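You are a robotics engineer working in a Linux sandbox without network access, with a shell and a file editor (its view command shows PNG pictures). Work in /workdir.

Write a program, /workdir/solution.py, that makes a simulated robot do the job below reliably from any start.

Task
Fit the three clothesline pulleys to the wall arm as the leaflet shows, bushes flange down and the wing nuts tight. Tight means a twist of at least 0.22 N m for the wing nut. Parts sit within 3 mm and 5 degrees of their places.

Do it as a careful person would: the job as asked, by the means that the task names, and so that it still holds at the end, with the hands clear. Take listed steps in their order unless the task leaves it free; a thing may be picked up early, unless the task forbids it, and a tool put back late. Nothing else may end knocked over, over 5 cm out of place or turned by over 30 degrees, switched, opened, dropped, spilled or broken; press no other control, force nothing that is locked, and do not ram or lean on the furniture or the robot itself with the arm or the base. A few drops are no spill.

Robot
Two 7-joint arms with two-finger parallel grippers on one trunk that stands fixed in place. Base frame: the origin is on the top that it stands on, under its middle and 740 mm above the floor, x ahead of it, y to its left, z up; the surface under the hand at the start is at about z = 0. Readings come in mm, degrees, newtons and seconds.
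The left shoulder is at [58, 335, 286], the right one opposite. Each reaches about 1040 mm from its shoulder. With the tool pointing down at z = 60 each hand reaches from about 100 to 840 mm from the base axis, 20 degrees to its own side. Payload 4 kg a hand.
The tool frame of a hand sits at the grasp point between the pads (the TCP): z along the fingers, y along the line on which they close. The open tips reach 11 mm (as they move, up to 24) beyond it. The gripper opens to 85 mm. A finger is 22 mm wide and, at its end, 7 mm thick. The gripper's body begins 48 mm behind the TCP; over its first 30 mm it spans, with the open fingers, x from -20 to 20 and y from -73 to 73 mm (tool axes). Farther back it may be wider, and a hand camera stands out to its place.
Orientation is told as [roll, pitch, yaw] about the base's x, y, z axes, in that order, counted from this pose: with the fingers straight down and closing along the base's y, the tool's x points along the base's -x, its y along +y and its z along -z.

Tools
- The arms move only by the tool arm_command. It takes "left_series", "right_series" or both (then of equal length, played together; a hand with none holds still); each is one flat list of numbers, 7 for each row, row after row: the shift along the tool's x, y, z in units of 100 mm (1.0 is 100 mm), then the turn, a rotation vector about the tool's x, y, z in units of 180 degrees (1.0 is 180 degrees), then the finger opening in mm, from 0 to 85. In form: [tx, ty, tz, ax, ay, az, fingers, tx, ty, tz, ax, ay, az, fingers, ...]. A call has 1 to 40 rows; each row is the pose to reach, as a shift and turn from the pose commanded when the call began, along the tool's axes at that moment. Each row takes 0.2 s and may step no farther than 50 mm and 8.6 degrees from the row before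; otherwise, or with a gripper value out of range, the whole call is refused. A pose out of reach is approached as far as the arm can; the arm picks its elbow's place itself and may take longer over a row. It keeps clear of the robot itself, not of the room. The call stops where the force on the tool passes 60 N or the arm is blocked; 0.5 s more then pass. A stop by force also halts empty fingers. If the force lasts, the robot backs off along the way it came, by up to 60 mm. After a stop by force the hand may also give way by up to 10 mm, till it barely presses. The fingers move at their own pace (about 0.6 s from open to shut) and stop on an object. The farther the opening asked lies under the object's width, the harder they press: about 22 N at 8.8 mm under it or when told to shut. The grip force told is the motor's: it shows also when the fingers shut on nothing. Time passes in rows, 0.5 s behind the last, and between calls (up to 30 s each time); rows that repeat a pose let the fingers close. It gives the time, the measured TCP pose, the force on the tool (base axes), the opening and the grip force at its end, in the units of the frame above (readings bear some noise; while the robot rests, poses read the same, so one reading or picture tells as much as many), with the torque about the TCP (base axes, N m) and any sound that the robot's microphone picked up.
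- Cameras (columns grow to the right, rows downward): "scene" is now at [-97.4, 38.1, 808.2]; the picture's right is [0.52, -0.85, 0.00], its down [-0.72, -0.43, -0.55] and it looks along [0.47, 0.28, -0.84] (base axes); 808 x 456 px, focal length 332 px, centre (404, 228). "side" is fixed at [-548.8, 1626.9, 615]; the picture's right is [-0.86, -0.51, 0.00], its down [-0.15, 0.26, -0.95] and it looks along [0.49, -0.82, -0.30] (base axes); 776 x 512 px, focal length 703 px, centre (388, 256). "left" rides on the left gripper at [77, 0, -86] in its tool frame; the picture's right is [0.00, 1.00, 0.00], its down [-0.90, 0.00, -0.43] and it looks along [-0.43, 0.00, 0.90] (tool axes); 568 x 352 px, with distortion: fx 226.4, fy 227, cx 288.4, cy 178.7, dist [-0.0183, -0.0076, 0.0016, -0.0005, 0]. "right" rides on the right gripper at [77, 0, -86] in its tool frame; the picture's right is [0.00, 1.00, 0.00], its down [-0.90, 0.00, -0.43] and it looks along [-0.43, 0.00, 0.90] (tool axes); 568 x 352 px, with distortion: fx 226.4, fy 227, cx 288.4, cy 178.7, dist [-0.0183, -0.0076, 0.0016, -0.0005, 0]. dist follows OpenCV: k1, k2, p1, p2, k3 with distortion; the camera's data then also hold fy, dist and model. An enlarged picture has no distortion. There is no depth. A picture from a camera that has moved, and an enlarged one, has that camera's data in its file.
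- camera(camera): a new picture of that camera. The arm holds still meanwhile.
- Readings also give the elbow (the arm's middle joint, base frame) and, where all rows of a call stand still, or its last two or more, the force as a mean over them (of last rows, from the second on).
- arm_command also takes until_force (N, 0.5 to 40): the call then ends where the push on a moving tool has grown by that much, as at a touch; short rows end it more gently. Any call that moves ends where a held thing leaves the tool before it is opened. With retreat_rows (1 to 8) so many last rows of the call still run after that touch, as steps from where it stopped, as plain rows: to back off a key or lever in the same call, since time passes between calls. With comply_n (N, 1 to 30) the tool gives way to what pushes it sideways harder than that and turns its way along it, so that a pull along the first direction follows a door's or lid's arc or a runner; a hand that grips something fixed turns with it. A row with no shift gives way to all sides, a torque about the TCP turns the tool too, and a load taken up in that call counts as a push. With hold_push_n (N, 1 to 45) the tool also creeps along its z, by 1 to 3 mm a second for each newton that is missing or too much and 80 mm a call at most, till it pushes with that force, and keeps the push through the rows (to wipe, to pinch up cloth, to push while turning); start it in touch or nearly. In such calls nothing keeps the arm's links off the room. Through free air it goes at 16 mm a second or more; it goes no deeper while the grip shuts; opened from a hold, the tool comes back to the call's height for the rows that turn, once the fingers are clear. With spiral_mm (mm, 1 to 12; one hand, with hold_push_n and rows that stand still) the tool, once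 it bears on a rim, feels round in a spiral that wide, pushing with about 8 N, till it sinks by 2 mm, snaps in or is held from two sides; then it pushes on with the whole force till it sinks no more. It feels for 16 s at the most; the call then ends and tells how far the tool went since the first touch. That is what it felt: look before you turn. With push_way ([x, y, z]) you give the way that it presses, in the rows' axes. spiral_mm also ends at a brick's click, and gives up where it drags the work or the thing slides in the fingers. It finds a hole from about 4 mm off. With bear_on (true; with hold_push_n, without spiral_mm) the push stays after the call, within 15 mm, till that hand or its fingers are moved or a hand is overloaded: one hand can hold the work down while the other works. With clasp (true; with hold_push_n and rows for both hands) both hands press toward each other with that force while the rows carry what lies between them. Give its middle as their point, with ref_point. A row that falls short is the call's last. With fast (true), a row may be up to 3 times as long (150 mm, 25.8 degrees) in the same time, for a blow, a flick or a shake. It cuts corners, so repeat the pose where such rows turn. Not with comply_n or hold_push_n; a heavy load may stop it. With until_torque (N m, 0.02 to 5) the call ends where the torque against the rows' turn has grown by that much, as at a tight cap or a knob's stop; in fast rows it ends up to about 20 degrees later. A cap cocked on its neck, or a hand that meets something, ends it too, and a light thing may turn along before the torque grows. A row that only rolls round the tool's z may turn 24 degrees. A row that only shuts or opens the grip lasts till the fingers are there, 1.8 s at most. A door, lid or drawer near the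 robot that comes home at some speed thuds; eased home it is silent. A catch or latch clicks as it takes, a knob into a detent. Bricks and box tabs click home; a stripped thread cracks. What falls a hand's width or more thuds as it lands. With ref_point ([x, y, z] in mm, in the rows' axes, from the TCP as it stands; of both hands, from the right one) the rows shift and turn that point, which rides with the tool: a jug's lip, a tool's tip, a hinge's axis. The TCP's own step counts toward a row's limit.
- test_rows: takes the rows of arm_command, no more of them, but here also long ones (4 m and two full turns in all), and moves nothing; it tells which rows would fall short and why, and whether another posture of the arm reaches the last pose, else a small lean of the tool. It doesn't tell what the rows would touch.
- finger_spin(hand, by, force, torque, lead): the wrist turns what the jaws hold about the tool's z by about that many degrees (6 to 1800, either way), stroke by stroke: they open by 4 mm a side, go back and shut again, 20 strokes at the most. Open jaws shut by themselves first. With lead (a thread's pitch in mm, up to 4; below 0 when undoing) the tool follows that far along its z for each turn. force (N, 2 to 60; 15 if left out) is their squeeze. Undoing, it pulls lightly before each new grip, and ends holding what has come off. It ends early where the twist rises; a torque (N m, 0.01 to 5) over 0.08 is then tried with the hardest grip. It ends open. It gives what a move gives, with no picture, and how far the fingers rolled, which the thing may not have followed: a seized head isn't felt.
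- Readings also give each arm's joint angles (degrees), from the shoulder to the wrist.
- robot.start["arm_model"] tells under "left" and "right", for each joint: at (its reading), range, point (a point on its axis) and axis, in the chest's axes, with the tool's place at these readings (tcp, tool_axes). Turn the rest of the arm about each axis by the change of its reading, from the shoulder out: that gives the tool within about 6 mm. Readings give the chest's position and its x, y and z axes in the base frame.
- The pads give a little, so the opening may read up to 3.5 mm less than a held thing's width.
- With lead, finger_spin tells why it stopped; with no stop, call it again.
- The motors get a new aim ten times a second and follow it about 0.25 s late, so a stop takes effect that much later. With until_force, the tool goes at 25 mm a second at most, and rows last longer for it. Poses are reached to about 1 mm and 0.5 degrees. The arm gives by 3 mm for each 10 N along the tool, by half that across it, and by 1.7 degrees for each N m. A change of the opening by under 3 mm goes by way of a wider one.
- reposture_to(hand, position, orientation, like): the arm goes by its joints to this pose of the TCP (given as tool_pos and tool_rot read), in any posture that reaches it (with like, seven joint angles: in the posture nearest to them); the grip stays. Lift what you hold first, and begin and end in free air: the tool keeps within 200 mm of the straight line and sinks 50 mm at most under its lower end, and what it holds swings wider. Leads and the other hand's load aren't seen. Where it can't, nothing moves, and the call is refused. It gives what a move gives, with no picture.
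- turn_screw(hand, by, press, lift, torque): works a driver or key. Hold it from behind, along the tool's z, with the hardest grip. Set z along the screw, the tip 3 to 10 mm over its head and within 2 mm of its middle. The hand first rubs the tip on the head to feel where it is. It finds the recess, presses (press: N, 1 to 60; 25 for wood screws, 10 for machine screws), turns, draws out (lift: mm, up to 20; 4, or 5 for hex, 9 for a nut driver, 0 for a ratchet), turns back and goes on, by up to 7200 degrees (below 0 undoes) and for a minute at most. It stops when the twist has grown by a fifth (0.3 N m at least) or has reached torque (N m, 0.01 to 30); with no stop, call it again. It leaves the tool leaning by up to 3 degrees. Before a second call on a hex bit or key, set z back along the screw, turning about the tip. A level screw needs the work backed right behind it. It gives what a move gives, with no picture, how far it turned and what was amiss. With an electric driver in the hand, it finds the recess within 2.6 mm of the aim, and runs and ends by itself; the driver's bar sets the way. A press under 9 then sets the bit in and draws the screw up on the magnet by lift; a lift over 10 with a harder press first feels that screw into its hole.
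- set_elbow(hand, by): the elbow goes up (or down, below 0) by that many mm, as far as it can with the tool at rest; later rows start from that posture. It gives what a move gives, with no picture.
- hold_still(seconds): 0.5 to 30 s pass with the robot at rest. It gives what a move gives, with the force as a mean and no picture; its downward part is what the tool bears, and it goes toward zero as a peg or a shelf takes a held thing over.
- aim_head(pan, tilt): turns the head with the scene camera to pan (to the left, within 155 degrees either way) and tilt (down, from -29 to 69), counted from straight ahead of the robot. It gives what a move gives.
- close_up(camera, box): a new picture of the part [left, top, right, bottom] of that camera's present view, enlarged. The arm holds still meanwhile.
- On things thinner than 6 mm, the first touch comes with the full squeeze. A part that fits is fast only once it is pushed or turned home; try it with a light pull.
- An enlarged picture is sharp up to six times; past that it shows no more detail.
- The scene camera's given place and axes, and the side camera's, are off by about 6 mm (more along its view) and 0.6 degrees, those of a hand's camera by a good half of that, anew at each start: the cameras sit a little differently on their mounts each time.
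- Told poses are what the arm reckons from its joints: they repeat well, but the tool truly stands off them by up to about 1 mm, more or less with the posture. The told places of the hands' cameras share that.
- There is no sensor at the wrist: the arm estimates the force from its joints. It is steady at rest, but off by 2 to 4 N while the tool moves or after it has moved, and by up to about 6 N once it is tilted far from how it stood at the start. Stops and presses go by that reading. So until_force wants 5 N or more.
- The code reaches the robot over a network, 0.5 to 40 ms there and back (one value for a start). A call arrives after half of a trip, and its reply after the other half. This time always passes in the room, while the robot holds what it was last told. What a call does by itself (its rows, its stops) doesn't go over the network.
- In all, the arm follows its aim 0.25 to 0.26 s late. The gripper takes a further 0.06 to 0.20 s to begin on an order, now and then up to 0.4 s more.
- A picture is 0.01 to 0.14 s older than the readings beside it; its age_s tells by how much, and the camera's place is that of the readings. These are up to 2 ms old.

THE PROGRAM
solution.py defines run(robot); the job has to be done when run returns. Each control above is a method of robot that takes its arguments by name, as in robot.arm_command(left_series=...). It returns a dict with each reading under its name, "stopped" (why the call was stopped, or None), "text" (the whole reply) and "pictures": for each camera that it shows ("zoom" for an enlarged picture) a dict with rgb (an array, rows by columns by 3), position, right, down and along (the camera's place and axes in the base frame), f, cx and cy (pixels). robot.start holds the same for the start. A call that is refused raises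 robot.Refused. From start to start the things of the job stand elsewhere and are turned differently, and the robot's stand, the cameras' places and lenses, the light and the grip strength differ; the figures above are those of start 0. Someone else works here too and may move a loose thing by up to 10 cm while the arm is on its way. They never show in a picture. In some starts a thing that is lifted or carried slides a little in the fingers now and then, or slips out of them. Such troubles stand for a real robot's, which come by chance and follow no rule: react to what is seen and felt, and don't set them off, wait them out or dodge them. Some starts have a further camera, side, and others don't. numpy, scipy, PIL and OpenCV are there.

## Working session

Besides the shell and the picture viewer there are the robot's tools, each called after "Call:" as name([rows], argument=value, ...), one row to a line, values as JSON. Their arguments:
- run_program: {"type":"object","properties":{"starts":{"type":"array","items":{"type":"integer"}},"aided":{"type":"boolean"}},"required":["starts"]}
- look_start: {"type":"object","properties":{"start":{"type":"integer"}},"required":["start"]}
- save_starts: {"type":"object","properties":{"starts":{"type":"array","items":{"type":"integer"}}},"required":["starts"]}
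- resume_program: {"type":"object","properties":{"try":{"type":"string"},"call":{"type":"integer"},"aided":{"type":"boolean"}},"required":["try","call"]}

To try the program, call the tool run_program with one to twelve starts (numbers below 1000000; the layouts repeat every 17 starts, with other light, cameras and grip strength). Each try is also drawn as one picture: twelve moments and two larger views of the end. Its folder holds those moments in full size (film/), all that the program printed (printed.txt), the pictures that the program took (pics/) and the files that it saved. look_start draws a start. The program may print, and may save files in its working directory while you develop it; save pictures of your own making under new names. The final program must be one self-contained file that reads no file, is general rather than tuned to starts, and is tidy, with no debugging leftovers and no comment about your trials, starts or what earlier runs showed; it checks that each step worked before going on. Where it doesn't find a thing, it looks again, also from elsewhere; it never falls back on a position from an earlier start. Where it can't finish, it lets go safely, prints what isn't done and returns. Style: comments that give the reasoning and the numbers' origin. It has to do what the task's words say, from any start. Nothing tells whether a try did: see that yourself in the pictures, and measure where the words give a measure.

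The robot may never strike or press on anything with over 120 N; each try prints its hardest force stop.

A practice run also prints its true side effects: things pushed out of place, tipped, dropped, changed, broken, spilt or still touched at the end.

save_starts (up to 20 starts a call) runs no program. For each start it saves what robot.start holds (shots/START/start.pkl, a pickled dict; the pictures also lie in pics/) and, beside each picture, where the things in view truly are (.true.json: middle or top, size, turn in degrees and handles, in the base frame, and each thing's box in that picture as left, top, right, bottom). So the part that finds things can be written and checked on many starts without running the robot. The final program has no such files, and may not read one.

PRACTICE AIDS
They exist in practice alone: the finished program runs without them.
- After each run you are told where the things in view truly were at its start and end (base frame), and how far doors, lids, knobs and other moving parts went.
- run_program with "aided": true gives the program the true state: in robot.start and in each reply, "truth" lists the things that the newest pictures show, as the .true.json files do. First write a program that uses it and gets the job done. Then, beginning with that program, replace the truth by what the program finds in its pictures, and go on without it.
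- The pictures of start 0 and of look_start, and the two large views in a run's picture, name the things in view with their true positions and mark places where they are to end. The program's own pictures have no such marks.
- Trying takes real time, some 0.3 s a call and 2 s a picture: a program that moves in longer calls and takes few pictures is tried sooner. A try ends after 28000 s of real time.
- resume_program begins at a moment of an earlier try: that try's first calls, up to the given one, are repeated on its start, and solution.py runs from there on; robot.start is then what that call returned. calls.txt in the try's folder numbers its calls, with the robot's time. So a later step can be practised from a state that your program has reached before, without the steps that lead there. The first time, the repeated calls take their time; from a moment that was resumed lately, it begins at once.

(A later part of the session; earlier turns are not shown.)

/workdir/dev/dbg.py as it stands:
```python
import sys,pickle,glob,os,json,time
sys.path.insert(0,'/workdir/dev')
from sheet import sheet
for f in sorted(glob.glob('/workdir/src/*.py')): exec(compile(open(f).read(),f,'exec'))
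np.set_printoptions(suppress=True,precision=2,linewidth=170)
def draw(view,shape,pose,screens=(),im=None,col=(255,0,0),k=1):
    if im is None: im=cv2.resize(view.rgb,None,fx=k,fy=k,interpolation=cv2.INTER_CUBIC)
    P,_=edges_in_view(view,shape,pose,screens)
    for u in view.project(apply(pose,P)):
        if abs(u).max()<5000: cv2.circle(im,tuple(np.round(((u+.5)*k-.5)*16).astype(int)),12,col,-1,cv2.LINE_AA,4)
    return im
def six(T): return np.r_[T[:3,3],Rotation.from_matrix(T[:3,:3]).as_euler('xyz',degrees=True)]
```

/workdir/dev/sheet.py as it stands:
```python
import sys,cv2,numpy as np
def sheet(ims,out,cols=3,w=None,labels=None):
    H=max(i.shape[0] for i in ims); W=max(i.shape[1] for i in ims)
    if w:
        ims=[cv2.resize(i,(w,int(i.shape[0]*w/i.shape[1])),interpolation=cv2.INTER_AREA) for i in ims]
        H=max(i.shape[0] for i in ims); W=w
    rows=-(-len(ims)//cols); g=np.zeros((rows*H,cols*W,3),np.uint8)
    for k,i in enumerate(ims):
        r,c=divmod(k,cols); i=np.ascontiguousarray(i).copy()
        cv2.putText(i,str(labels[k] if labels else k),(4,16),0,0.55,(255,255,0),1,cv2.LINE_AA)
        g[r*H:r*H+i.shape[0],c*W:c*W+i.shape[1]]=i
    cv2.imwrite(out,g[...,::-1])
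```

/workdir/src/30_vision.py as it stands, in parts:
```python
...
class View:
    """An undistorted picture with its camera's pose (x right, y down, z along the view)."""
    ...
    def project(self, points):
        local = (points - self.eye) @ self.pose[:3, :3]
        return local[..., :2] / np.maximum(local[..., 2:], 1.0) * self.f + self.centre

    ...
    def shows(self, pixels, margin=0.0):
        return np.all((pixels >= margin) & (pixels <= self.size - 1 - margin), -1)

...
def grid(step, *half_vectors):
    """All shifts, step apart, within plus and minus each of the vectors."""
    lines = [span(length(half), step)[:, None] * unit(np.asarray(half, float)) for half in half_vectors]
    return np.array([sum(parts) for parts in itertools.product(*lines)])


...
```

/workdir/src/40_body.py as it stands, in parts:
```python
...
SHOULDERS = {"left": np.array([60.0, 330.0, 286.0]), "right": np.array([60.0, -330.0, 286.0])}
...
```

Call:
run_program(starts=[0,1,2,6,8,13])

```text
start 0: the program ran to its end; ended at 77 s after 19 calls; force stops 0; side effects: none; picture: runs/012_start0/film.png
truly, at the start (base frame, mm): wall arm middle [347.0, 150.0, 40.0], turned -85.0 degrees; flanged bush middle [230.0, 282.0, 12.0], turned 63.0 degrees; pulley sheave middle [348.0, 453.0, 9.0], turned -9.0 degrees; line guard middle [187.0, -103.0, 18.0], turned 0.0 degrees; flanged bush middle [142.0, 301.0, 12.0], turned 128.0 degrees; pulley sheave middle [193.0, 619.0, 9.0], turned 165.0 degrees; line guard middle [596.0, -91.0, 18.0], turned -62.0 degrees; flanged bush middle [507.0, 620.0, 12.0], turned 145.0 degrees; pulley sheave middle [386.0, 561.0, 9.0], turned -45.0 degrees; line guard middle [273.0, -241.0, 18.0], turned 129.0 degrees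; wing nut middle [195.0, -216.0, 11.0], turned 161.0 degrees; wing nut middle [457.0, -3.0, 11.0], turned 179.0 degrees; wing nut middle [418.0, -70.0, 11.0], turned -129.0 degrees; leaflet middle [616.0, 226.0, 133.0], turned -91.0 degrees
truly, at the end (base frame, mm): wall arm middle [347.0, 150.0, 40.0], turned -85.0 degrees; flanged bush middle [230.0, 282.0, 12.0], turned 63.0 degrees; pulley sheave middle [348.0, 453.0, 9.0], turned -9.0 degrees; line guard middle [187.0, -103.0, 18.0], turned 0.0 degrees; flanged bush middle [142.0, 301.0, 12.0], turned 128.0 degrees; pulley sheave middle [193.0, 619.0, 9.0], turned 165.0 degrees; line guard middle [596.0, -91.0, 18.0], turned -62.0 degrees; flanged bush middle [507.0, 620.0, 12.0], turned 145.0 degrees; pulley sheave middle [386.0, 561.0, 9.0], turned -45.0 degrees; line guard middle [273.0, -241.0, 18.0], turned 129.0 degrees; wing nut middle [195.0, -216.0, 11.0], turned 161.0 degrees; wing nut middle [457.0, -3.0, 11.0], turned 179.0 degrees; wing nut middle [418.0, -70.0, 11.0], turned -129.0 degrees
wall clock 22.14904808998108
left [330, 480, 200] 170 took 5.7 dt 3.3 max dq 99 q-like [-2.65  0.1  -2.6  -0.16  0.4   0.16 -0.15] err [-0.1   0.2   0.   -0.1   0.02  0.  ] None ['stopped', 'text', 'time_s', 'pictures']
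    rest [-0.1   0.1  -0.2  -0.08  0.12 -0.1 ]
left [200, 650, 150] -90 took 3.8 dt 3.0 max dq 63 q-like [ 0.87 -0.07  1.5   0.   -0.8  -0.04  1.03] err [ 0.2  0.3  0.2  0.  -0.1  0.1] None ['stopped', 'text', 'time_s', 'pictures']
    rest [ 0.1  0.   0.   0.  -0.1 -0. ]
left [400, 250, 150] 60 took 7.2 dt 6.1 max dq 129 q-like [ 0.76  0.03  1.1   0.   -0.3   0.16  0.64] err [-0.3  -0.3  -0.3   0.19  0.12 -0.2 ] None ['stopped', 'text', 'time_s', 'pictures']
    rest [-0.2  -0.1  -0.2   0.19  0.12 -0.2 ]
left [400, 250, 150] 60 took 3.3 dt 2.8 max dq 62 q-like [-1.49 -4.05 -3.56  1.3   4.95 -1.92 -4.47] err [ 0.   -0.1   0.1   0.05  0.09  0.2 ] None ['stopped', 'text', 'time_s', 'pictures']
    rest [ 0.   -0.2   0.    0.05  0.09  0.2 ]
left [250, -100, 150] 180 took 11.0 dt 9.5 max dq 205 q-like [ 0.64 -0.1   1.1   0.13 -0.7  -0.23  0.66] err [ 0.  -0.3 -0.6 -0.1 -0.1 -0. ] None ['stopped', 'text', 'time_s', 'pictures']
    rest [ 0.1 -0.3 -0.5 -0.2 -0.1 -0. ]
left [250, 600, 300] 180 took 6.8 dt 4.7 max dq 122 q-like [ 3.57 -0.11  4.   -0.   -0.1   0.22  0.43] err [-0.4  0.   0.6  0.   0.2  0. ] None ['stopped', 'text', 'time_s', 'pictures']
    rest [-0.2 -0.1  0.4  0.   0.3 -0. ]
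right [300, 250, 150] 180 took 11.1 dt 7.3 max dq 209 q-like [-0.22 -0.19 -0.2   0.29  0.2  -0.4   0.02] err [ 0.3  0.   0.3  0.2 -0.1  0. ] None ['stopped', 'text', 'time_s', 'pictures']
    rest [ 0.3  0.1  0.3  0.3 -0.1  0. ]
right [300, -100, 150] 90 took 4.1 dt 2.5 max dq 66 q-like [ 1.42 -0.26  2.    0.25 -0.9  -0.19  1.38] err [-0.1 -0.4  0.   0.2 -0.2  0.1] None ['stopped', 'text', 'time_s', 'pictures']
    rest [-0.1 -0.2 -0.1  0.1 -0.1  0.2]
right [300, -100, 150] -10 took 13.7 dt 7.8 max dq 259 q-like [-0.28 -0.16  0.1   0.15 -0.3  -0.19  0.38] err [ 0.1   0.2  -0.1   0.3  -0.05 -0.2 ] None ['stopped', 'text', 'time_s', 'pictures']
    rest [ 0.1   0.2  -0.1   0.3  -0.05 -0.3 ]
move [ 300 -100  140] | t 76.7 [299.8, -100.1, 139.8] [0.3, 0.0, -10.3] F [-1.0, -0.3, 0.0] T [0.02, -0.16, -0.11] op 85.1 0.1 q [43.4, 17.4, 0.0, 121.9, -0.2, 40.6, 126.5] None {"right joints allow a turn about the tool's z of": [360.0, -130.0]} dt 0.6
[-0.2  -0.1  -0.2   0.3  -0.05 -0.3 ]
wall clock 80.50949573516846

start 1: the program ran to its end; ended at 77 s after 19 calls; force stops 0; side effects: none; picture: runs/012_start1/film.png
truly, at the start (base frame, mm): wall arm middle [317.0, 191.0, 40.0], turned -91.0 degrees; flanged bush middle [484.0, 553.0, 12.0], turned -94.0 degrees; pulley sheave middle [221.0, 177.0, 9.0], turned 179.0 degrees; line guard middle [479.0, -209.0, 18.0], turned -160.0 degrees; flanged bush middle [242.0, 552.0, 12.0], turned -28.0 degrees; pulley sheave middle [433.0, 212.0, 9.0], turned -19.0 degrees; line guard middle [279.0, -55.0, 18.0], turned -86.0 degrees; flanged bush middle [289.0, 410.0, 12.0], turned -80.0 degrees; pulley sheave middle [171.0, 364.0, 9.0], turned -78.0 degrees; line guard middle [388.0, -145.0, 18.0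], turned -36.0 degrees; wing nut middle [266.0, -234.0, 11.0], turned -136.0 degrees; wing nut middle [430.0, 129.0, 11.0], turned 32.0 degrees; wing nut middle [247.0, -108.0, 11.0], turned -76.0 degrees; leaflet middle [590.0, 256.0, 133.0], turned -86.0 degrees
truly, at the end (base frame, mm): wall arm middle [317.0, 191.0, 40.0], turned -91.0 degrees; flanged bush middle [484.0, 553.0, 12.0], turned -94.0 degrees; pulley sheave middle [221.0, 177.0, 9.0], turned 179.0 degrees; line guard middle [479.0, -209.0, 18.0], turned -160.0 degrees; flanged bush middle [242.0, 552.0, 12.0], turned -28.0 degrees; pulley sheave middle [433.0, 212.0, 9.0], turned -19.0 degrees; line guard middle [279.0, -55.0, 18.0], turned -86.0 degrees; flanged bush middle [289.0, 410.0, 12.0], turned -80.0 degrees; pulley sheave middle [171.0, 364.0, 9.0], turned -78.0 degrees; line guard middle [388.0, -145.0, 18.0], turned -36.0 degrees; wing nut middle [266.0, -234.0, 11.0], turned -136.0 degrees; wing nut middle [430.0, 129.0, 11.0], turned 32.0 degrees; wing nut middle [247.0, -108.0, 11.0], turned -76.0 degrees
wall clock 9996.65074133873
left [330, 480, 200] 170 took 6.4 dt 4.8 max dq 113 q-like [ 3.95 -0.1   4.7   0.04 -0.9   0.16  1.45] err [ 0.3  -0.2  -0.1  -0.1   0.02 -0.2 ] None ['stopped', 'text', 'time_s', 'pictures']
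    rest [ 0.4  -0.3  -0.2  -0.08  0.12 -0.2 ]
left [200, 650, 150] -90 took 3.8 dt 2.5 max dq 64 q-like [ 1.47  0.03  2.2  -0.1  -1.1   0.26  1.33] err [ 0.1 -0.1 -0.5 -0.2 -0.   0.1] None ['stopped', 'text', 'time_s', 'pictures']
    rest [ 0.2 -0.2 -0.4 -0.2 -0.   0.1]
left [400, 250, 150] 60 took 7.2 dt 4.8 max dq 129 q-like [ 0.86 -0.07  1.1   0.1  -0.1   0.06  0.14] err [-0.6   0.1  -0.2   0.22 -0.01  0.2 ] None ['stopped', 'text', 'time_s', 'pictures']
    rest [-0.4   0.3  -0.1   0.22 -0.01  0.2 ]
left [400, 250, 150] 60 took 3.2 dt 1.9 max dq 62 q-like [-1.59 -3.95 -3.76  1.2   5.15 -1.82 -4.67] err [-0.4   0.   -0.3   0.15  0.26  0.2 ] None ['stopped', 'text', 'time_s', 'pictures']
    rest [-0.3   0.1  -0.4   0.15  0.26  0.2 ]
left [250, -100, 150] 180 took 11.0 dt 8.8 max dq 205 q-like [ 0.24  0.1   0.3  -0.17  0.1   0.27 -0.04] err [ 0.  -0.2 -0.2  0.2 -0.2  0. ] None ['stopped', 'text', 'time_s', 'pictures']
    rest [ 0.  -0.2 -0.2  0.2 -0.2  0. ]
left [250, 600, 300] 180 took 6.8 dt 4.9 max dq 121 q-like [ 3.57 -0.11  4.2  -0.   -0.4   0.12  0.93] err [-0.2  0.1  0.6  0.   0.  -0.1] None ['stopped', 'text', 'time_s', 'pictures']
    rest [ 0.   0.1  0.4  0.   0.  -0.2]
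right [300, 250, 150] 180 took 11.1 dt 7.8 max dq 207 q-like [-0.82  0.21 -1.6  -0.31  1.3   0.3  -0.28] err [ 0.   0.3 -0.4 -0.1  0.1  0.3] None ['stopped', 'text', 'time_s', 'pictures']
    rest [ 0.2  0.2  0.  -0.1  0.1  0.2]
right [300, -100, 150] 90 took 4.0 dt 2.7 max dq 66 q-like [ 1.12 -0.06  2.   -0.05 -1.3   0.11  1.78] err [0.3 0.  0.2 0.2 0.2 0. ] None ['stopped', 'text', 'time_s', 'pictures']
    rest [0.3 0.2 0.1 0.2 0.3 0. ]
right [300, -100, 150] -10 took 13.7 dt 9.5 max dq 258 q-like [-1.48 -0.06 -1.6   0.15  0.6  -0.29 -0.52] err [-0.1   0.2  -0.3   0.18 -0.13 -0.1 ] None ['stopped', 'text', 'time_s', 'pictures']
    rest [-0.2   0.2  -0.3   0.18 -0.13 -0.1 ]
move [ 300 -100  140] | t 77.3 [300.1, -100.0, 139.7] [0.1, -0.1, -10.1] F [0.4, 0.1, -0.1] T [0.04, -0.14, 0.07] op 85.1 0.1 q [42.2, 17.5, -1.7, 121.7, 0.8, 40.7, 125.5] None {"right joints allow a turn about the tool's z of": [360.0, -130.0]} dt 0.8
[ 0.1   0.   -0.3   0.08 -0.12 -0.1 ]
wall clock 56.34276294708252

start 2: the program ran to its end; ended at 76 s after 19 calls; force stops 0; side effects: none; picture: runs/012_start2/film.png
truly, at the start (base frame, mm): wall arm middle [304.0, 167.0, 40.0], turned -89.0 degrees; flanged bush middle [430.0, 160.0, 12.0], turned 42.0 degrees; pulley sheave middle [314.0, 416.0, 9.0], turned 18.0 degrees; line guard middle [121.0, 99.0, 18.0], turned -26.0 degrees; flanged bush middle [183.0, 79.0, 12.0], turned -165.0 degrees; pulley sheave middle [156.0, 234.0, 9.0], turned -90.0 degrees; line guard middle [355.0, -46.0, 18.0], turned 3.0 degrees; flanged bush middle [558.0, 401.0, 12.0], turned 33.0 degrees; pulley sheave middle [186.0, 472.0, 9.0], turned -159.0 degrees; line guard middle [244.0, -133.0, 18.0], turned -107.0 degrees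; wing nut middle [378.0, -254.0, 11.0], turned 152.0 degrees; wing nut middle [409.0, 104.0, 11.0], turned 141.0 degrees; wing nut middle [421.0, -12.0, 11.0], turned -22.0 degrees; leaflet middle [586.0, 149.0, 133.0], turned -87.0 degrees
truly, at the end (base frame, mm): wall arm middle [304.0, 167.0, 40.0], turned -89.0 degrees; flanged bush middle [430.0, 160.0, 12.0], turned 42.0 degrees; pulley sheave middle [314.0, 416.0, 9.0], turned 18.0 degrees; line guard middle [121.0, 99.0, 18.0], turned -26.0 degrees; flanged bush middle [183.0, 79.0, 12.0], turned -165.0 degrees; pulley sheave middle [156.0, 234.0, 9.0], turned -90.0 degrees; line guard middle [355.0, -46.0, 18.0], turned 3.0 degrees; flanged bush middle [558.0, 401.0, 12.0], turned 33.0 degrees; pulley sheave middle [186.0, 472.0, 9.0], turned -159.0 degrees; line guard middle [244.0, -133.0, 18.0], turned -107.0 degrees; wing nut middle [378.0, -254.0, 11.0], turned 152.0 degrees; wing nut middle [409.0, 104.0, 11.0], turned 141.0 degrees; wing nut middle [421.0, -12.0, 11.0], turned -22.0 degrees; leaflet middle [586.0, 149.0, 133.0], turned -87.0 degrees
wall clock 9996.994314670563
left [330, 480, 200] 170 took 5.1 dt 4.0 max dq 92 q-like [-1.05  0.   -0.9  -0.16  0.1   0.16 -0.05] err [ 0.6  -0.3   0.3  -0.1   0.02  0.2 ] None ['stopped', 'text', 'time_s', 'pictures']
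    rest [ 0.6 -0.4  0.4  0.   0.   0.1]
left [200, 650, 150] -90 took 3.8 dt 2.2 max dq 63 q-like [ 1.87  0.13  2.6  -0.3  -1.1   0.46  1.43] err [ 0.   0.4  0.  -0.3  0.1 -0. ] None ['stopped', 'text', 'time_s', 'pictures']
    rest [ 0.1  0.1 -0.1 -0.3  0.2 -0. ]
left [400, 250, 150] 60 took 7.3 dt 5.6 max dq 129 q-like [ 0.26  0.03  0.2   0.    0.3   0.06 -0.36] err [-0.3  -0.3  -0.3   0.22 -0.01  0.1 ] None ['stopped', 'text', 'time_s', 'pictures']
    rest [-0.2  -0.1  -0.2   0.22 -0.01  0.2 ]
left [400, 250, 150] 60 took 3.3 dt 2.0 max dq 63 q-like [-1.49 -3.95 -3.76  1.3   5.25 -1.92 -4.77] err [-0.4   0.   -0.4   0.24  0.21  0.2 ] None ['stopped', 'text', 'time_s', 'pictures']
    rest [-0.4   0.   -0.5   0.24  0.21  0.2 ]
left [250, -100, 150] 180 took 11.0 dt 7.5 max dq 205 q-like [ 0.74  0.1   1.1  -0.27 -0.4   0.37  0.46] err [ 0.6  0.  -0.3  0.3 -0.2  0. ] None ['stopped', 'text', 'time_s', 'pictures']
    rest [-0.4 -0.1 -0.2  0.3 -0.2  0. ]
left [250, 600, 300] 180 took 6.8 dt 5.8 max dq 122 q-like [ 7.67 -0.31  8.3   0.2  -0.4   0.02  0.93] err [-0.3  0.1  0.2  0.2  0.1 -0.2] None ['stopped', 'text', 'time_s', 'pictures']
    rest [ 0.   0.   0.   0.2  0.2 -0.2]
right [300, 250, 150] 180 took 11.0 dt 6.8 max dq 205 q-like [ 0.48  0.01  1.5  -0.21 -1.2   0.2   1.02] err [-0.4  0.6  0.1  0.   0.   0.3] None ['stopped', 'text', 'time_s', 'pictures']
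    rest [-0.2  0.5  0.1  0.   0.   0.3]
right [300, -100, 150] 90 took 4.1 dt 3.0 max dq 67 q-like [ 2.12 -0.16  2.9   0.15 -1.1  -0.19  1.28] err [ 0.3  0.2 -0.3  0.1 -0.2 -0.1] None ['stopped', 'text', 'time_s', 'pictures']
    rest [ 0.3  0.4 -0.4 -0.  -0.1  0. ]
right [300, -100, 150] -10 took 13.8 dt 8.0 max dq 259 q-like [-0.68 -0.06 -0.9   0.05  0.7  -0.09 -0.92] err [ 0.    0.4   0.1  -0.05 -0.3  -0.3 ] None ['stopped', 'text', 'time_s', 'pictures']
    rest [ 0.    0.4   0.1  -0.05 -0.3  -0.3 ]
move [ 300 -100  140] | t 76.2 [299.9, -99.8, 140.1] [-0.1, -0.2, -10.3] F [-0.1, 0.6, -0.5] T [-0.26, -0.02, 0.06] op 85.3 0.1 q [43.0, 17.5, -1.0, 121.6, 0.8, 40.9, 125.1] None {"right joints allow a turn about the tool's z of": [360.0, -130.0]} dt 0.5
[-0.1   0.2   0.1  -0.13 -0.18 -0.3 ]
wall clock 53.13351225852966

start 6: the program ran to its end; ended at 77 s after 19 calls; force stops 0; side effects: none; picture: runs/012_start6/film.png
truly, at the start (base frame, mm): wall arm middle [381.0, 145.0, 40.0], turned -87.0 degrees; flanged bush middle [396.0, 451.0, 12.0], turned -22.0 degrees; pulley sheave middle [478.0, 455.0, 9.0], turned 42.0 degrees; line guard middle [165.0, -76.0, 18.0], turned 145.0 degrees; flanged bush middle [198.0, 406.0, 12.0], turned 50.0 degrees; pulley sheave middle [263.0, 262.0, 9.0], turned -83.0 degrees; line guard middle [183.0, -231.0, 18.0], turned -136.0 degrees; flanged bush middle [255.0, 433.0, 12.0], turned 134.0 degrees; pulley sheave middle [315.0, 568.0, 9.0], turned 33.0 degrees; line guard middle [420.0, -103.0, 18.0], turned 110.0 degrees; wing nut middle [244.0, 31.0, 11.0], turned -27.0 degrees; wing nut middle [403.0, -286.0, 11.0], turned -62.0 degrees; wing nut middle [427.0, -217.0, 11.0], turned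 -18.0 degrees; leaflet middle [587.0, 166.0, 133.0], turned -84.0 degrees
truly, at the end (base frame, mm): wall arm middle [381.0, 145.0, 40.0], turned -87.0 degrees; flanged bush middle [396.0, 451.0, 12.0], turned -22.0 degrees; pulley sheave middle [478.0, 455.0, 9.0], turned 42.0 degrees; line guard middle [165.0, -76.0, 18.0], turned 145.0 degrees; flanged bush middle [198.0, 406.0, 12.0], turned 50.0 degrees; pulley sheave middle [263.0, 262.0, 9.0], turned -83.0 degrees; line guard middle [183.0, -231.0, 18.0], turned -136.0 degrees; flanged bush middle [255.0, 433.0, 12.0], turned 134.0 degrees; pulley sheave middle [315.0, 568.0, 9.0], turned 33.0 degrees; line guard middle [420.0, -103.0, 18.0], turned 110.0 degrees; wing nut middle [244.0, 31.0, 11.0], turned -27.0 degrees; wing nut middle [403.0, -286.0, 11.0], turned -62.0 degrees; wing nut middle [427.0, -217.0, 11.0], turned -18.0 degrees; leaflet middle [587.0, 166.0, 133.0], turned -84.0 degrees
wall clock 9996.410299539566
left [330, 480, 200] 170 took 6.0 dt 4.8 max dq 104 q-like [ 2.95  0.    3.9  -0.06 -0.9   0.26  1.55] err [-0.2  -0.1   0.   -0.3   0.05 -0.1 ] None ['stopped', 'text', 'time_s', 'pictures']
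    rest [-0.1  -0.2   0.1  -0.2   0.03 -0.1 ]
left [200, 650, 150] -90 took 3.8 dt 3.3 max dq 64 q-like [ 2.07  0.03  3.1   0.   -1.8   0.16  2.13] err [ 0.2  0.  -0.3 -0.2 -0.2  0.1] None ['stopped', 'text', 'time_s', 'pictures']
    rest [ 0.2  0.  -0.3 -0.2 -0.2  0. ]
left [400, 250, 150] 60 took 7.3 dt 5.0 max dq 128 q-like [ 0.86 -0.17  1.3   0.2  -0.5  -0.24  0.64] err [-0.1   0.3  -0.3  -0.01 -0.22  0.1 ] None ['stopped', 'text', 'time_s', 'pictures']
    rest [ 0.    0.4  -0.2  -0.01 -0.22  0.2 ]
left [400, 250, 150] 60 took 3.2 dt 2.8 max dq 62 q-like [-1.19 -4.05 -3.26  1.4   4.85 -2.12 -4.27] err [ 0.3  -0.2   0.1   0.04 -0.14  0.2 ] None ['stopped', 'text', 'time_s', 'pictures']
    rest [ 0.2  -0.2  -0.1   0.04 -0.14  0.2 ]
left [250, -100, 150] 180 took 11.0 dt 8.1 max dq 205 q-like [ 0.74  0.    1.3   0.03 -0.7   0.07  0.96] err [ 0.2  0.5 -0.7  0.2 -0.  -0.2] None ['stopped', 'text', 'time_s', 'pictures']
    rest [ 0.3  0.5 -0.6  0.2 -0.  -0.2]
left [250, 600, 300] 180 took 6.8 dt 5.1 max dq 122 q-like [ 7.07 -0.31  8.1   0.3  -0.7  -0.08  1.33] err [-0.3  0.3 -0.1 -0.  -0.2 -0.2] None ['stopped', 'text', 'time_s', 'pictures']
    rest [-0.1  0.2 -0.3 -0.  -0.1 -0.2]
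right [300, 250, 150] 180 took 11.2 dt 7.9 max dq 209 q-like [-0.72  0.11 -1.5  -0.11  1.2   0.1  -0.38] err [ 0.  -0.3 -0.2 -0.1 -0.   0.2] None ['stopped', 'text', 'time_s', 'pictures']
    rest [ 0.  -0.2 -0.1 -0.1 -0.   0.2]
right [300, -100, 150] 90 took 4.1 dt 2.5 max dq 66 q-like [ 0.42 -0.16  0.9   0.15 -0.4  -0.19  0.78] err [-0.1 -0.4 -0.2  0.1 -0.1  0.1] None ['stopped', 'text', 'time_s', 'pictures']
    rest [-0.1 -0.3 -0.4  0.  -0.1  0.2]
right [300, -100, 150] -10 took 13.7 dt 9.2 max dq 259 q-like [-0.18 -0.06  0.1   0.15 -0.2  -0.19  0.18] err [-0.1   0.   -0.6   0.2  -0.04 -0.3 ] None ['stopped', 'text', 'time_s', 'pictures']
    rest [-0.1   0.   -0.6   0.2  -0.04 -0.3 ]
move [ 300 -100  140] | t 77.0 [299.9, -99.9, 139.6] [0.1, 0.0, -10.3] F [-0.7, -2.3, 2.5] T [0.35, -0.06, 0.17] op 85.1 0.0 q [43.5, 17.5, 0.0, 121.7, -0.1, 40.7, 126.3] None {"right joints allow a turn about the tool's z of": [360.0, -130.0]} dt 0.6
[-0.1   0.1  -0.4   0.1  -0.02 -0.3 ]
wall clock 56.890878438949585

start 8: the program ran to its end; ended at 65 s after 18 calls; force stops 0; side effects: none; picture: runs/012_start8/film.png
truly, at the start (base frame, mm): wall arm middle [327.0, 61.0, 40.0], turned -88.0 degrees; flanged bush middle [220.0, 238.0, 12.0], turned 60.0 degrees; pulley sheave middle [445.0, 491.0, 9.0], turned 95.0 degrees; line guard middle [447.0, 289.0, 18.0], turned -117.0 degrees; flanged bush middle [303.0, 569.0, 12.0], turned 138.0 degrees; pulley sheave middle [405.0, 390.0, 9.0], turned -115.0 degrees; line guard middle [446.0, 124.0, 18.0], turned 71.0 degrees; flanged bush middle [632.0, 473.0, 12.0], turned -159.0 degrees; pulley sheave middle [299.0, 362.0, 9.0], turned 116.0 degrees; line guard middle [226.0, -225.0, 18.0],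 turned -23.0 degrees; wing nut middle [437.0, -2.0, 11.0], turned 29.0 degrees; wing nut middle [219.0, -59.0, 11.0], turned -76.0 degrees; wing nut middle [240.0, -133.0, 11.0], turned 95.0 degrees; leaflet middle [619.0, 200.0, 133.0], turned -90.0 degrees
truly, at the end (base frame, mm): wall arm middle [327.0, 61.0, 40.0], turned -88.0 degrees; flanged bush middle [220.0, 238.0, 12.0], turned 60.0 degrees; pulley sheave middle [445.0, 491.0, 9.0], turned 95.0 degrees; line guard middle [447.0, 289.0, 18.0], turned -117.0 degrees; flanged bush middle [303.0, 569.0, 12.0], turned 138.0 degrees; pulley sheave middle [405.0, 390.0, 9.0], turned -115.0 degrees; line guard middle [446.0, 124.0, 18.0], turned 71.0 degrees; flanged bush middle [632.0, 473.0, 12.0], turned -159.0 degrees; pulley sheave middle [299.0, 362.0, 9.0], turned 116.0 degrees; line guard middle [226.0, -225.0, 18.0], turned -23.0 degrees; wing nut middle [437.0, -2.0, 11.0], turned 29.0 degrees; wing nut middle [219.0, -59.0, 11.0], turned -76.0 degrees; wing nut middle [240.0, -133.0, 11.0], turned 95.0 degrees; leaflet middle [619.0, 200.0, 133.0], turned -90.0 degrees
wall clock 9996.852012634277
left [330, 480, 200] 170 took 6.9 dt 4.2 max dq 124 q-like [-0.05  0.    0.2  -0.06 -0.1   0.26  0.55] err [-0.4  -0.1   0.2  -0.08  0.12 -0.2 ] None ['stopped', 'text', 'time_s', 'pictures']
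    rest [-0.3  -0.2   0.3  -0.08  0.12 -0.2 ]
left [200, 650, 150] -90 took 3.9 dt 2.3 max dq 63 q-like [ 1.47  0.03  2.4  -0.1  -1.4   0.16  1.63] err [ 0.1  0.6 -0.2 -0.2 -0.2  0.2] None ['stopped', 'text', 'time_s', 'pictures']
    rest [ 0.3  0.5 -0.1 -0.1 -0.2  0.1]
left [400, 250, 150] 60 took 7.2 dt 5.3 max dq 129 q-like [ 1.06  0.03  1.7   0.   -0.8   0.16  1.14] err [-0.4  -0.1  -0.3  -0.04  0.14 -0.1 ] None ['stopped', 'text', 'time_s', 'pictures']
    rest [-0.4   0.   -0.3  -0.04  0.14 -0.1 ]
left [400, 250, 150] 60 took 3.3 dt 2.0 max dq 61 q-like [-1.49 -4.05 -3.36  1.4   4.55 -1.92 -3.87] err [ 0.1  -0.4   0.3  -0.22  0.01  0.1 ] None ['stopped', 'text', 'time_s', 'pictures']
    rest [ 0.1  -0.4   0.3  -0.22  0.01  0.1 ]
REFUSED left [250, -100, 150] 180 [ 66.16  31.1    0.    95.37  -0.    53.53 -66.16] it found no way there; nothing moved
left [250, 600, 300] 180 took 5.6 dt 4.7 max dq 112 q-like [ 5.67 -0.11  6.3   0.1  -0.4   0.12  0.63] err [ 0.1 -0.4  0.  -0.1  0.1  0.1] None ['stopped', 'text', 'time_s', 'pictures']
    rest [ 0.  -0.3  0.  -0.1  0.1  0. ]
right [300, 250, 150] 180 took 11.1 dt 6.4 max dq 207 q-like [ 0.38  0.01  1.3  -0.01 -1.1   0.1   1.02] err [ 0.2 -0.4 -0.2 -0.   0.1  0.2] None ['stopped', 'text', 'time_s', 'pictures']
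    rest [ 0.3 -0.4  0.  -0.   0.1  0.2]
right [300, -100, 150] 90 took 4.0 dt 3.0 max dq 67 q-like [ 1.02  0.04  1.7  -0.05 -0.8   0.21  1.18] err [ 0.1 -0.2 -0.1  0.   0.2  0. ] None ['stopped', 'text', 'time_s', 'pictures']
    rest [-0.1 -0.1  0.  -0.1  0.2 -0. ]
right [300, -100, 150] -10 took 13.8 dt 9.6 max dq 259 q-like [ 0.12 -0.26  0.5   0.25 -0.3  -0.29  0.28] err [ 0.1  -0.1   0.2   0.18 -0.13 -0.2 ] None ['stopped', 'text', 'time_s', 'pictures']
    rest [ 0.1  -0.1   0.2   0.18 -0.13 -0.3 ]
move [ 300 -100  140] | t 64.5 [300.1, -100.0, 139.9] [0.2, -0.1, -10.3] F [-1.0, 1.6, 0.0] T [-0.48, -0.13, -0.11] op 85.3 0.0 q [43.8, 17.4, 0.4, 121.8, -0.2, 40.6, 126.4] None {"right joints allow a turn about the tool's z of": [360.0, -130.0]} dt 0.5
[ 0.1   0.   -0.1   0.18 -0.13 -0.3 ]
wall clock 44.604164600372314

start 13: the program ran to its end; ended at 77 s after 19 calls; force stops 0; side effects: none; picture: runs/012_start13/film.png
truly, at the start (base frame, mm): wall arm middle [283.0, 130.0, 40.0], turned -89.0 degrees; flanged bush middle [92.0, 229.0, 12.0], turned -122.0 degrees; pulley sheave middle [152.0, 306.0, 9.0], turned 92.0 degrees; line guard middle [403.0, 68.0, 18.0], turned 87.0 degrees; flanged bush middle [54.0, 460.0, 12.0], turned 89.0 degrees; pulley sheave middle [105.0, 61.0, 9.0], turned -52.0 degrees; line guard middle [452.0, -179.0, 18.0], turned -116.0 degrees; flanged bush middle [401.0, 498.0, 12.0], turned -147.0 degrees; pulley sheave middle [414.0, 308.0, 9.0], turned -105.0 degrees; line guard middle [46.0, -101.0, 18.0], turned -18.0 degrees; wing nut middle [587.0, -221.0, 11.0], turned -16.0 degrees; wing nut middle [386.0, -86.0, 11.0], turned 145.0 degrees; wing nut middle [334.0, -238.0, 11.0], turned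 144.0 degrees; leaflet middle [569.0, 100.0, 133.0], turned -90.0 degrees
truly, at the end (base frame, mm): wall arm middle [283.0, 130.0, 40.0], turned -89.0 degrees; flanged bush middle [92.0, 229.0, 12.0], turned -122.0 degrees; pulley sheave middle [152.0, 306.0, 9.0], turned 92.0 degrees; line guard middle [403.0, 68.0, 18.0], turned 87.0 degrees; flanged bush middle [54.0, 460.0, 12.0], turned 89.0 degrees; pulley sheave middle [105.0, 61.0, 9.0], turned -52.0 degrees; line guard middle [452.0, -179.0, 18.0], turned -116.0 degrees; flanged bush middle [401.0, 498.0, 12.0], turned -147.0 degrees; pulley sheave middle [414.0, 308.0, 9.0], turned -105.0 degrees; line guard middle [46.0, -101.0, 18.0], turned -18.0 degrees; wing nut middle [587.0, -221.0, 11.0], turned -16.0 degrees; wing nut middle [386.0, -86.0, 11.0], turned 145.0 degrees; wing nut middle [334.0, -238.0, 11.0], turned 144.0 degrees; leaflet middle [569.0, 100.0, 133.0], turned -90.0 degrees
wall clock 23.003429174423218
left [330, 480, 200] 170 took 5.6 dt 4.1 max dq 97 q-like [ 2.75 -0.2   3.6   0.14 -0.8  -0.04  1.05] err [ 0.2   0.5   0.2  -0.03 -0.2   0.2 ] None ['stopped', 'text', 'time_s', 'pictures']
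    rest [ 0.3   0.2   0.1  -0.02 -0.1   0.1 ]
left [200, 650, 150] -90 took 3.9 dt 3.0 max dq 64 q-like [ 1.67 -0.07  2.5   0.1  -1.3   0.06  1.53] err [ 0.6 -0.1  0.1  0.  -0.1  0.1] None ['stopped', 'text', 'time_s', 'pictures']
    rest [ 0.6 -0.2  0.1  0.  -0.1 -0. ]
left [400, 250, 150] 60 took 7.3 dt 5.8 max dq 129 q-like [ 0.86 -0.07  1.2   0.   -0.3  -0.04  0.44] err [ 0.3   0.4  -0.3   0.17 -0.1   0.1 ] None ['stopped', 'text', 'time_s', 'pictures']
    rest [ 0.3   0.5  -0.2   0.17 -0.1   0.2 ]
left [400, 250, 150] 60 took 3.3 dt 2.3 max dq 62 q-like [-1.29 -4.05 -3.36  1.5   4.95 -2.22 -4.37] err [-0.2   0.5  -0.3   0.09 -0.05  0.2 ] None ['stopped', 'text', 'time_s', 'pictures']
    rest [-0.3   0.4  -0.3   0.09 -0.05  0.2 ]
left [250, -100, 150] 180 took 11.0 dt 7.9 max dq 205 q-like [ 0.74 -0.1   1.3   0.03 -0.7   0.07  0.96] err [ 0.1  0.3 -0.3  0.1 -0.1 -0.1] None ['stopped', 'text', 'time_s', 'pictures']
    rest [ 0.2  0.3 -0.2  0.1 -0.1 -0.1]
left [250, 600, 300] 180 took 6.9 dt 4.6 max dq 122 q-like [ 8.17 -0.11  9.    0.2  -0.6   0.12  0.93] err [ 0.   0.2 -0.2 -0.1  0.1  0.1] None ['stopped', 'text', 'time_s', 'pictures']
    rest [ 0.2  0.1 -0.4 -0.1  0.1  0.1]
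right [300, 250, 150] 180 took 11.0 dt 8.0 max dq 206 q-like [-0.42 -0.09 -0.4   0.29  0.2  -0.3   0.12] err [-0.1 -0.2 -0.2  0.2  0.1  0.1] None ['stopped', 'text', 'time_s', 'pictures']
    rest [ 0.  -0.3 -0.2  0.2  0.1  0.1]
right [300, -100, 150] 90 took 4.0 dt 2.5 max dq 66 q-like [ 1.22 -0.36  1.9   0.35 -1.   -0.39  1.38] err [ 0.  -0.3  0.2  0.3 -0.2 -0. ] None ['stopped', 'text', 'time_s', 'pictures']
    rest [ 0.  -0.1  0.   0.3 -0.1 -0. ]
right [300, -100, 150] -10 took 13.8 dt 7.9 max dq 259 q-like [ 0.22 -0.16  0.7   0.25 -0.4  -0.39  0.78] err [ 0.    0.4  -0.7   0.28 -0.15  0.  ] None ['stopped', 'text', 'time_s', 'pictures']
    rest [ 0.1   0.4  -0.6   0.28 -0.15  0.  ]
move [ 300 -100  140] | t 76.7 [299.9, -99.9, 139.6] [0.2, -0.1, -10.0] F [0.5, 1.9, 1.1] T [-0.42, -0.03, -0.1] op 85.2 0.1 q [43.9, 17.4, 0.5, 121.8, -0.4, 40.5, 126.9] None {"right joints allow a turn about the tool's z of": [360.0, -130.0]} dt 0.7
[-0.1   0.1  -0.4   0.18 -0.13  0.  ]
wall clock 81.1829833984375
```

```bash
cd /workdir; grep clock runs/01[2-7]*/printed.txt; cut -c1-260 runs/012_start0/printed.txt
```

```text
runs/012_start0/printed.txt:wall clock 22.14904808998108
runs/012_start0/printed.txt:wall clock 80.50949573516846
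runs/012_start1/printed.txt:wall clock 9996.65074133873
runs/012_start1/printed.txt:wall clock 56.34276294708252
runs/012_start13/printed.txt:wall clock 23.003429174423218
runs/012_start13/printed.txt:wall clock 81.1829833984375
runs/012_start2/printed.txt:wall clock 9996.994314670563
runs/012_start2/printed.txt:wall clock 53.13351225852966
runs/012_start6/printed.txt:wall clock 9996.410299539566
runs/012_start6/printed.txt:wall clock 56.890878438949585
runs/012_start8/printed.txt:wall clock 9996.852012634277
runs/012_start8/printed.txt:wall clock 44.604164600372314
wall clock 22.14904808998108
left [330, 480, 200] 170 took 5.7 dt 3.3 max dq 99 q-like [-2.65  0.1  -2.6  -0.16  0.4   0.16 -0.15] err [-0.1   0.2   0.   -0.1   0.02  0.  ] None ['stopped', 'text', 'time_s', 'pictures']
    rest [-0.1   0.1  -0.2  -0.08  0.12 -0.1 ]
left [200, 650, 150] -90 took 3.8 dt 3.0 max dq 63 q-like [ 0.87 -0.07  1.5   0.   -0.8  -0.04  1.03] err [ 0.2  0.3  0.2  0.  -0.1  0.1] None ['stopped', 'text', 'time_s', 'pictures']
    rest [ 0.1  0.   0.   0.  -0.1 -0. ]
left [400, 250, 150] 60 took 7.2 dt 6.1 max dq 129 q-like [ 0.76  0.03  1.1   0.   -0.3   0.16  0.64] err [-0.3  -0.3  -0.3   0.19  0.12 -0.2 ] None ['stopped', 'text', 'time_s', 'pictures']
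    rest [-0.2  -0.1  -0.2   0.19  0.12 -0.2 ]
left [400, 250, 150] 60 took 3.3 dt 2.8 max dq 62 q-like [-1.49 -4.05 -3.56  1.3   4.95 -1.92 -4.47] err [ 0.   -0.1   0.1   0.05  0.09  0.2 ] None ['stopped', 'text', 'time_s', 'pictures']
    rest [ 0.   -0.2   0.    0.05  0.09  0.2 ]
left [250, -100, 150] 180 took 11.0 dt 9.5 max dq 205 q-like [ 0.64 -0.1   1.1   0.13 -0.7  -0.23  0.66] err [ 0.  -0.3 -0.6 -0.1 -0.1 -0. ] None ['stopped', 'text', 'time_s', 'pictures']
    rest [ 0.1 -0.3 -0.5 -0.2 -0.1 -0. ]
left [250, 600, 300] 180 took 6.8 dt 4.7 max dq 122 q-like [ 3.57 -0.11  4.   -0.   -0.1   0.22  0.43] err [-0.4  0.   0.6  0.   0.2  0. ] None ['stopped', 'text', 'time_s', 'pictures']
    rest [-0.2 -0.1  0.4  0.   0.3 -0. ]
right [300, 250, 150] 180 took 11.1 dt 7.3 max dq 209 q-like [-0.22 -0.19 -0.2   0.29  0.2  -0.4   0.02] err [ 0.3  0.   0.3  0.2 -0.1  0. ] None ['stopped', 'text', 'time_s', 'pictures']
    rest [ 0.3  0.1  0.3  0.3 -0.1  0. ]
right [300, -100, 150] 90 took 4.1 dt 2.5 max dq 66 q-like [ 1.42 -0.26  2.    0.25 -0.9  -0.19  1.38] err [-0.1 -0.4  0.   0.2 -0.2  0.1] None ['stopped', 'text', 'time_s', 'pictures']
    rest [-0.1 -0.2 -0.1  0.1 -0.1  0.2]
right [300, -100, 150] -10 took 13.7 dt 7.8 max dq 259 q-like [-0.28 -0.16  0.1   0.15 -0.3  -0.19  0.38] err [ 0.1   0.2  -0.1   0.3  -0.05 -0.2 ] None ['stopped', 'text', 'time_s', 'pictures']
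    rest [ 0.1   0.2  -0.1   0.3  -0.05 -0.3 ]
move [ 300 -100  140] | t 76.7 [299.8, -100.1, 139.8] [0.3, 0.0, -10.3] F [-1.0, -0.3, 0.0] T [0.02, -0.16, -0.11] op 85.1 0.1 q [43.4, 17.4, 0.0, 121.9, -0.2, 40.6, 126.5] None {"right joints allow a turn about the tool's z of": [360.0, -130.0]} dt 0.6
[-0.2  -0.1  -0.2   0.3  -0.05 -0.3 ]
wall clock 80.50949573516846
```

```bash
cd /workdir; cat > dev/t9.py <<'E'
exec(open('/workdir/dev/dbg.py').read())
ims=[]
for k in (0,2,3,4,5,12,14,15):
    s=pickle.load(open(f'shots/{k}/start.pkl','rb')); v=View(s['pictures']['scene'])
    c=np.log(cv2.GaussianBlur(v.rgb.astype(np.float32),(0,0),1.5)+8)
    f=2*c[...,2]-c[...,0]-c[...,1]
    P=v.project(grid(10,200*X,300*Y)+[250,100,0]).round().astype(int); P=P[v.shows(P)]; t=np.percentile(f[P[:,1],P[:,0]],60)
    W=v.project(np.vstack([np.linspace(SHOULDERS['left']*[1,1,.3],SHOULDERS['left'],20),np.linspace(SHOULDERS['left'],s['left_elbow'],20)])).round().astype(int); W=W[v.shows(W)]; w=np.median(f[W[:,1],W[:,0]])
    print(k,round(t,2),round(w,2))
    ims.append(cv2.applyColorMap(np.clip((f-t)*300+200,0,255).astype(np.uint8),cv2.COLORMAP_TURBO)[...,::-1])
sheet(ims,'tmp/a.png',3,w=420)
E
python3 dev/t9.py
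```

```text
0 0.07 -0.17
2 -0.05 -0.26
3 -0.0 -0.3
4 0.01 -0.37
5 0.3 0.0
12 0.03 -0.25
14 0.18 -0.11
15 0.11 -0.22
```

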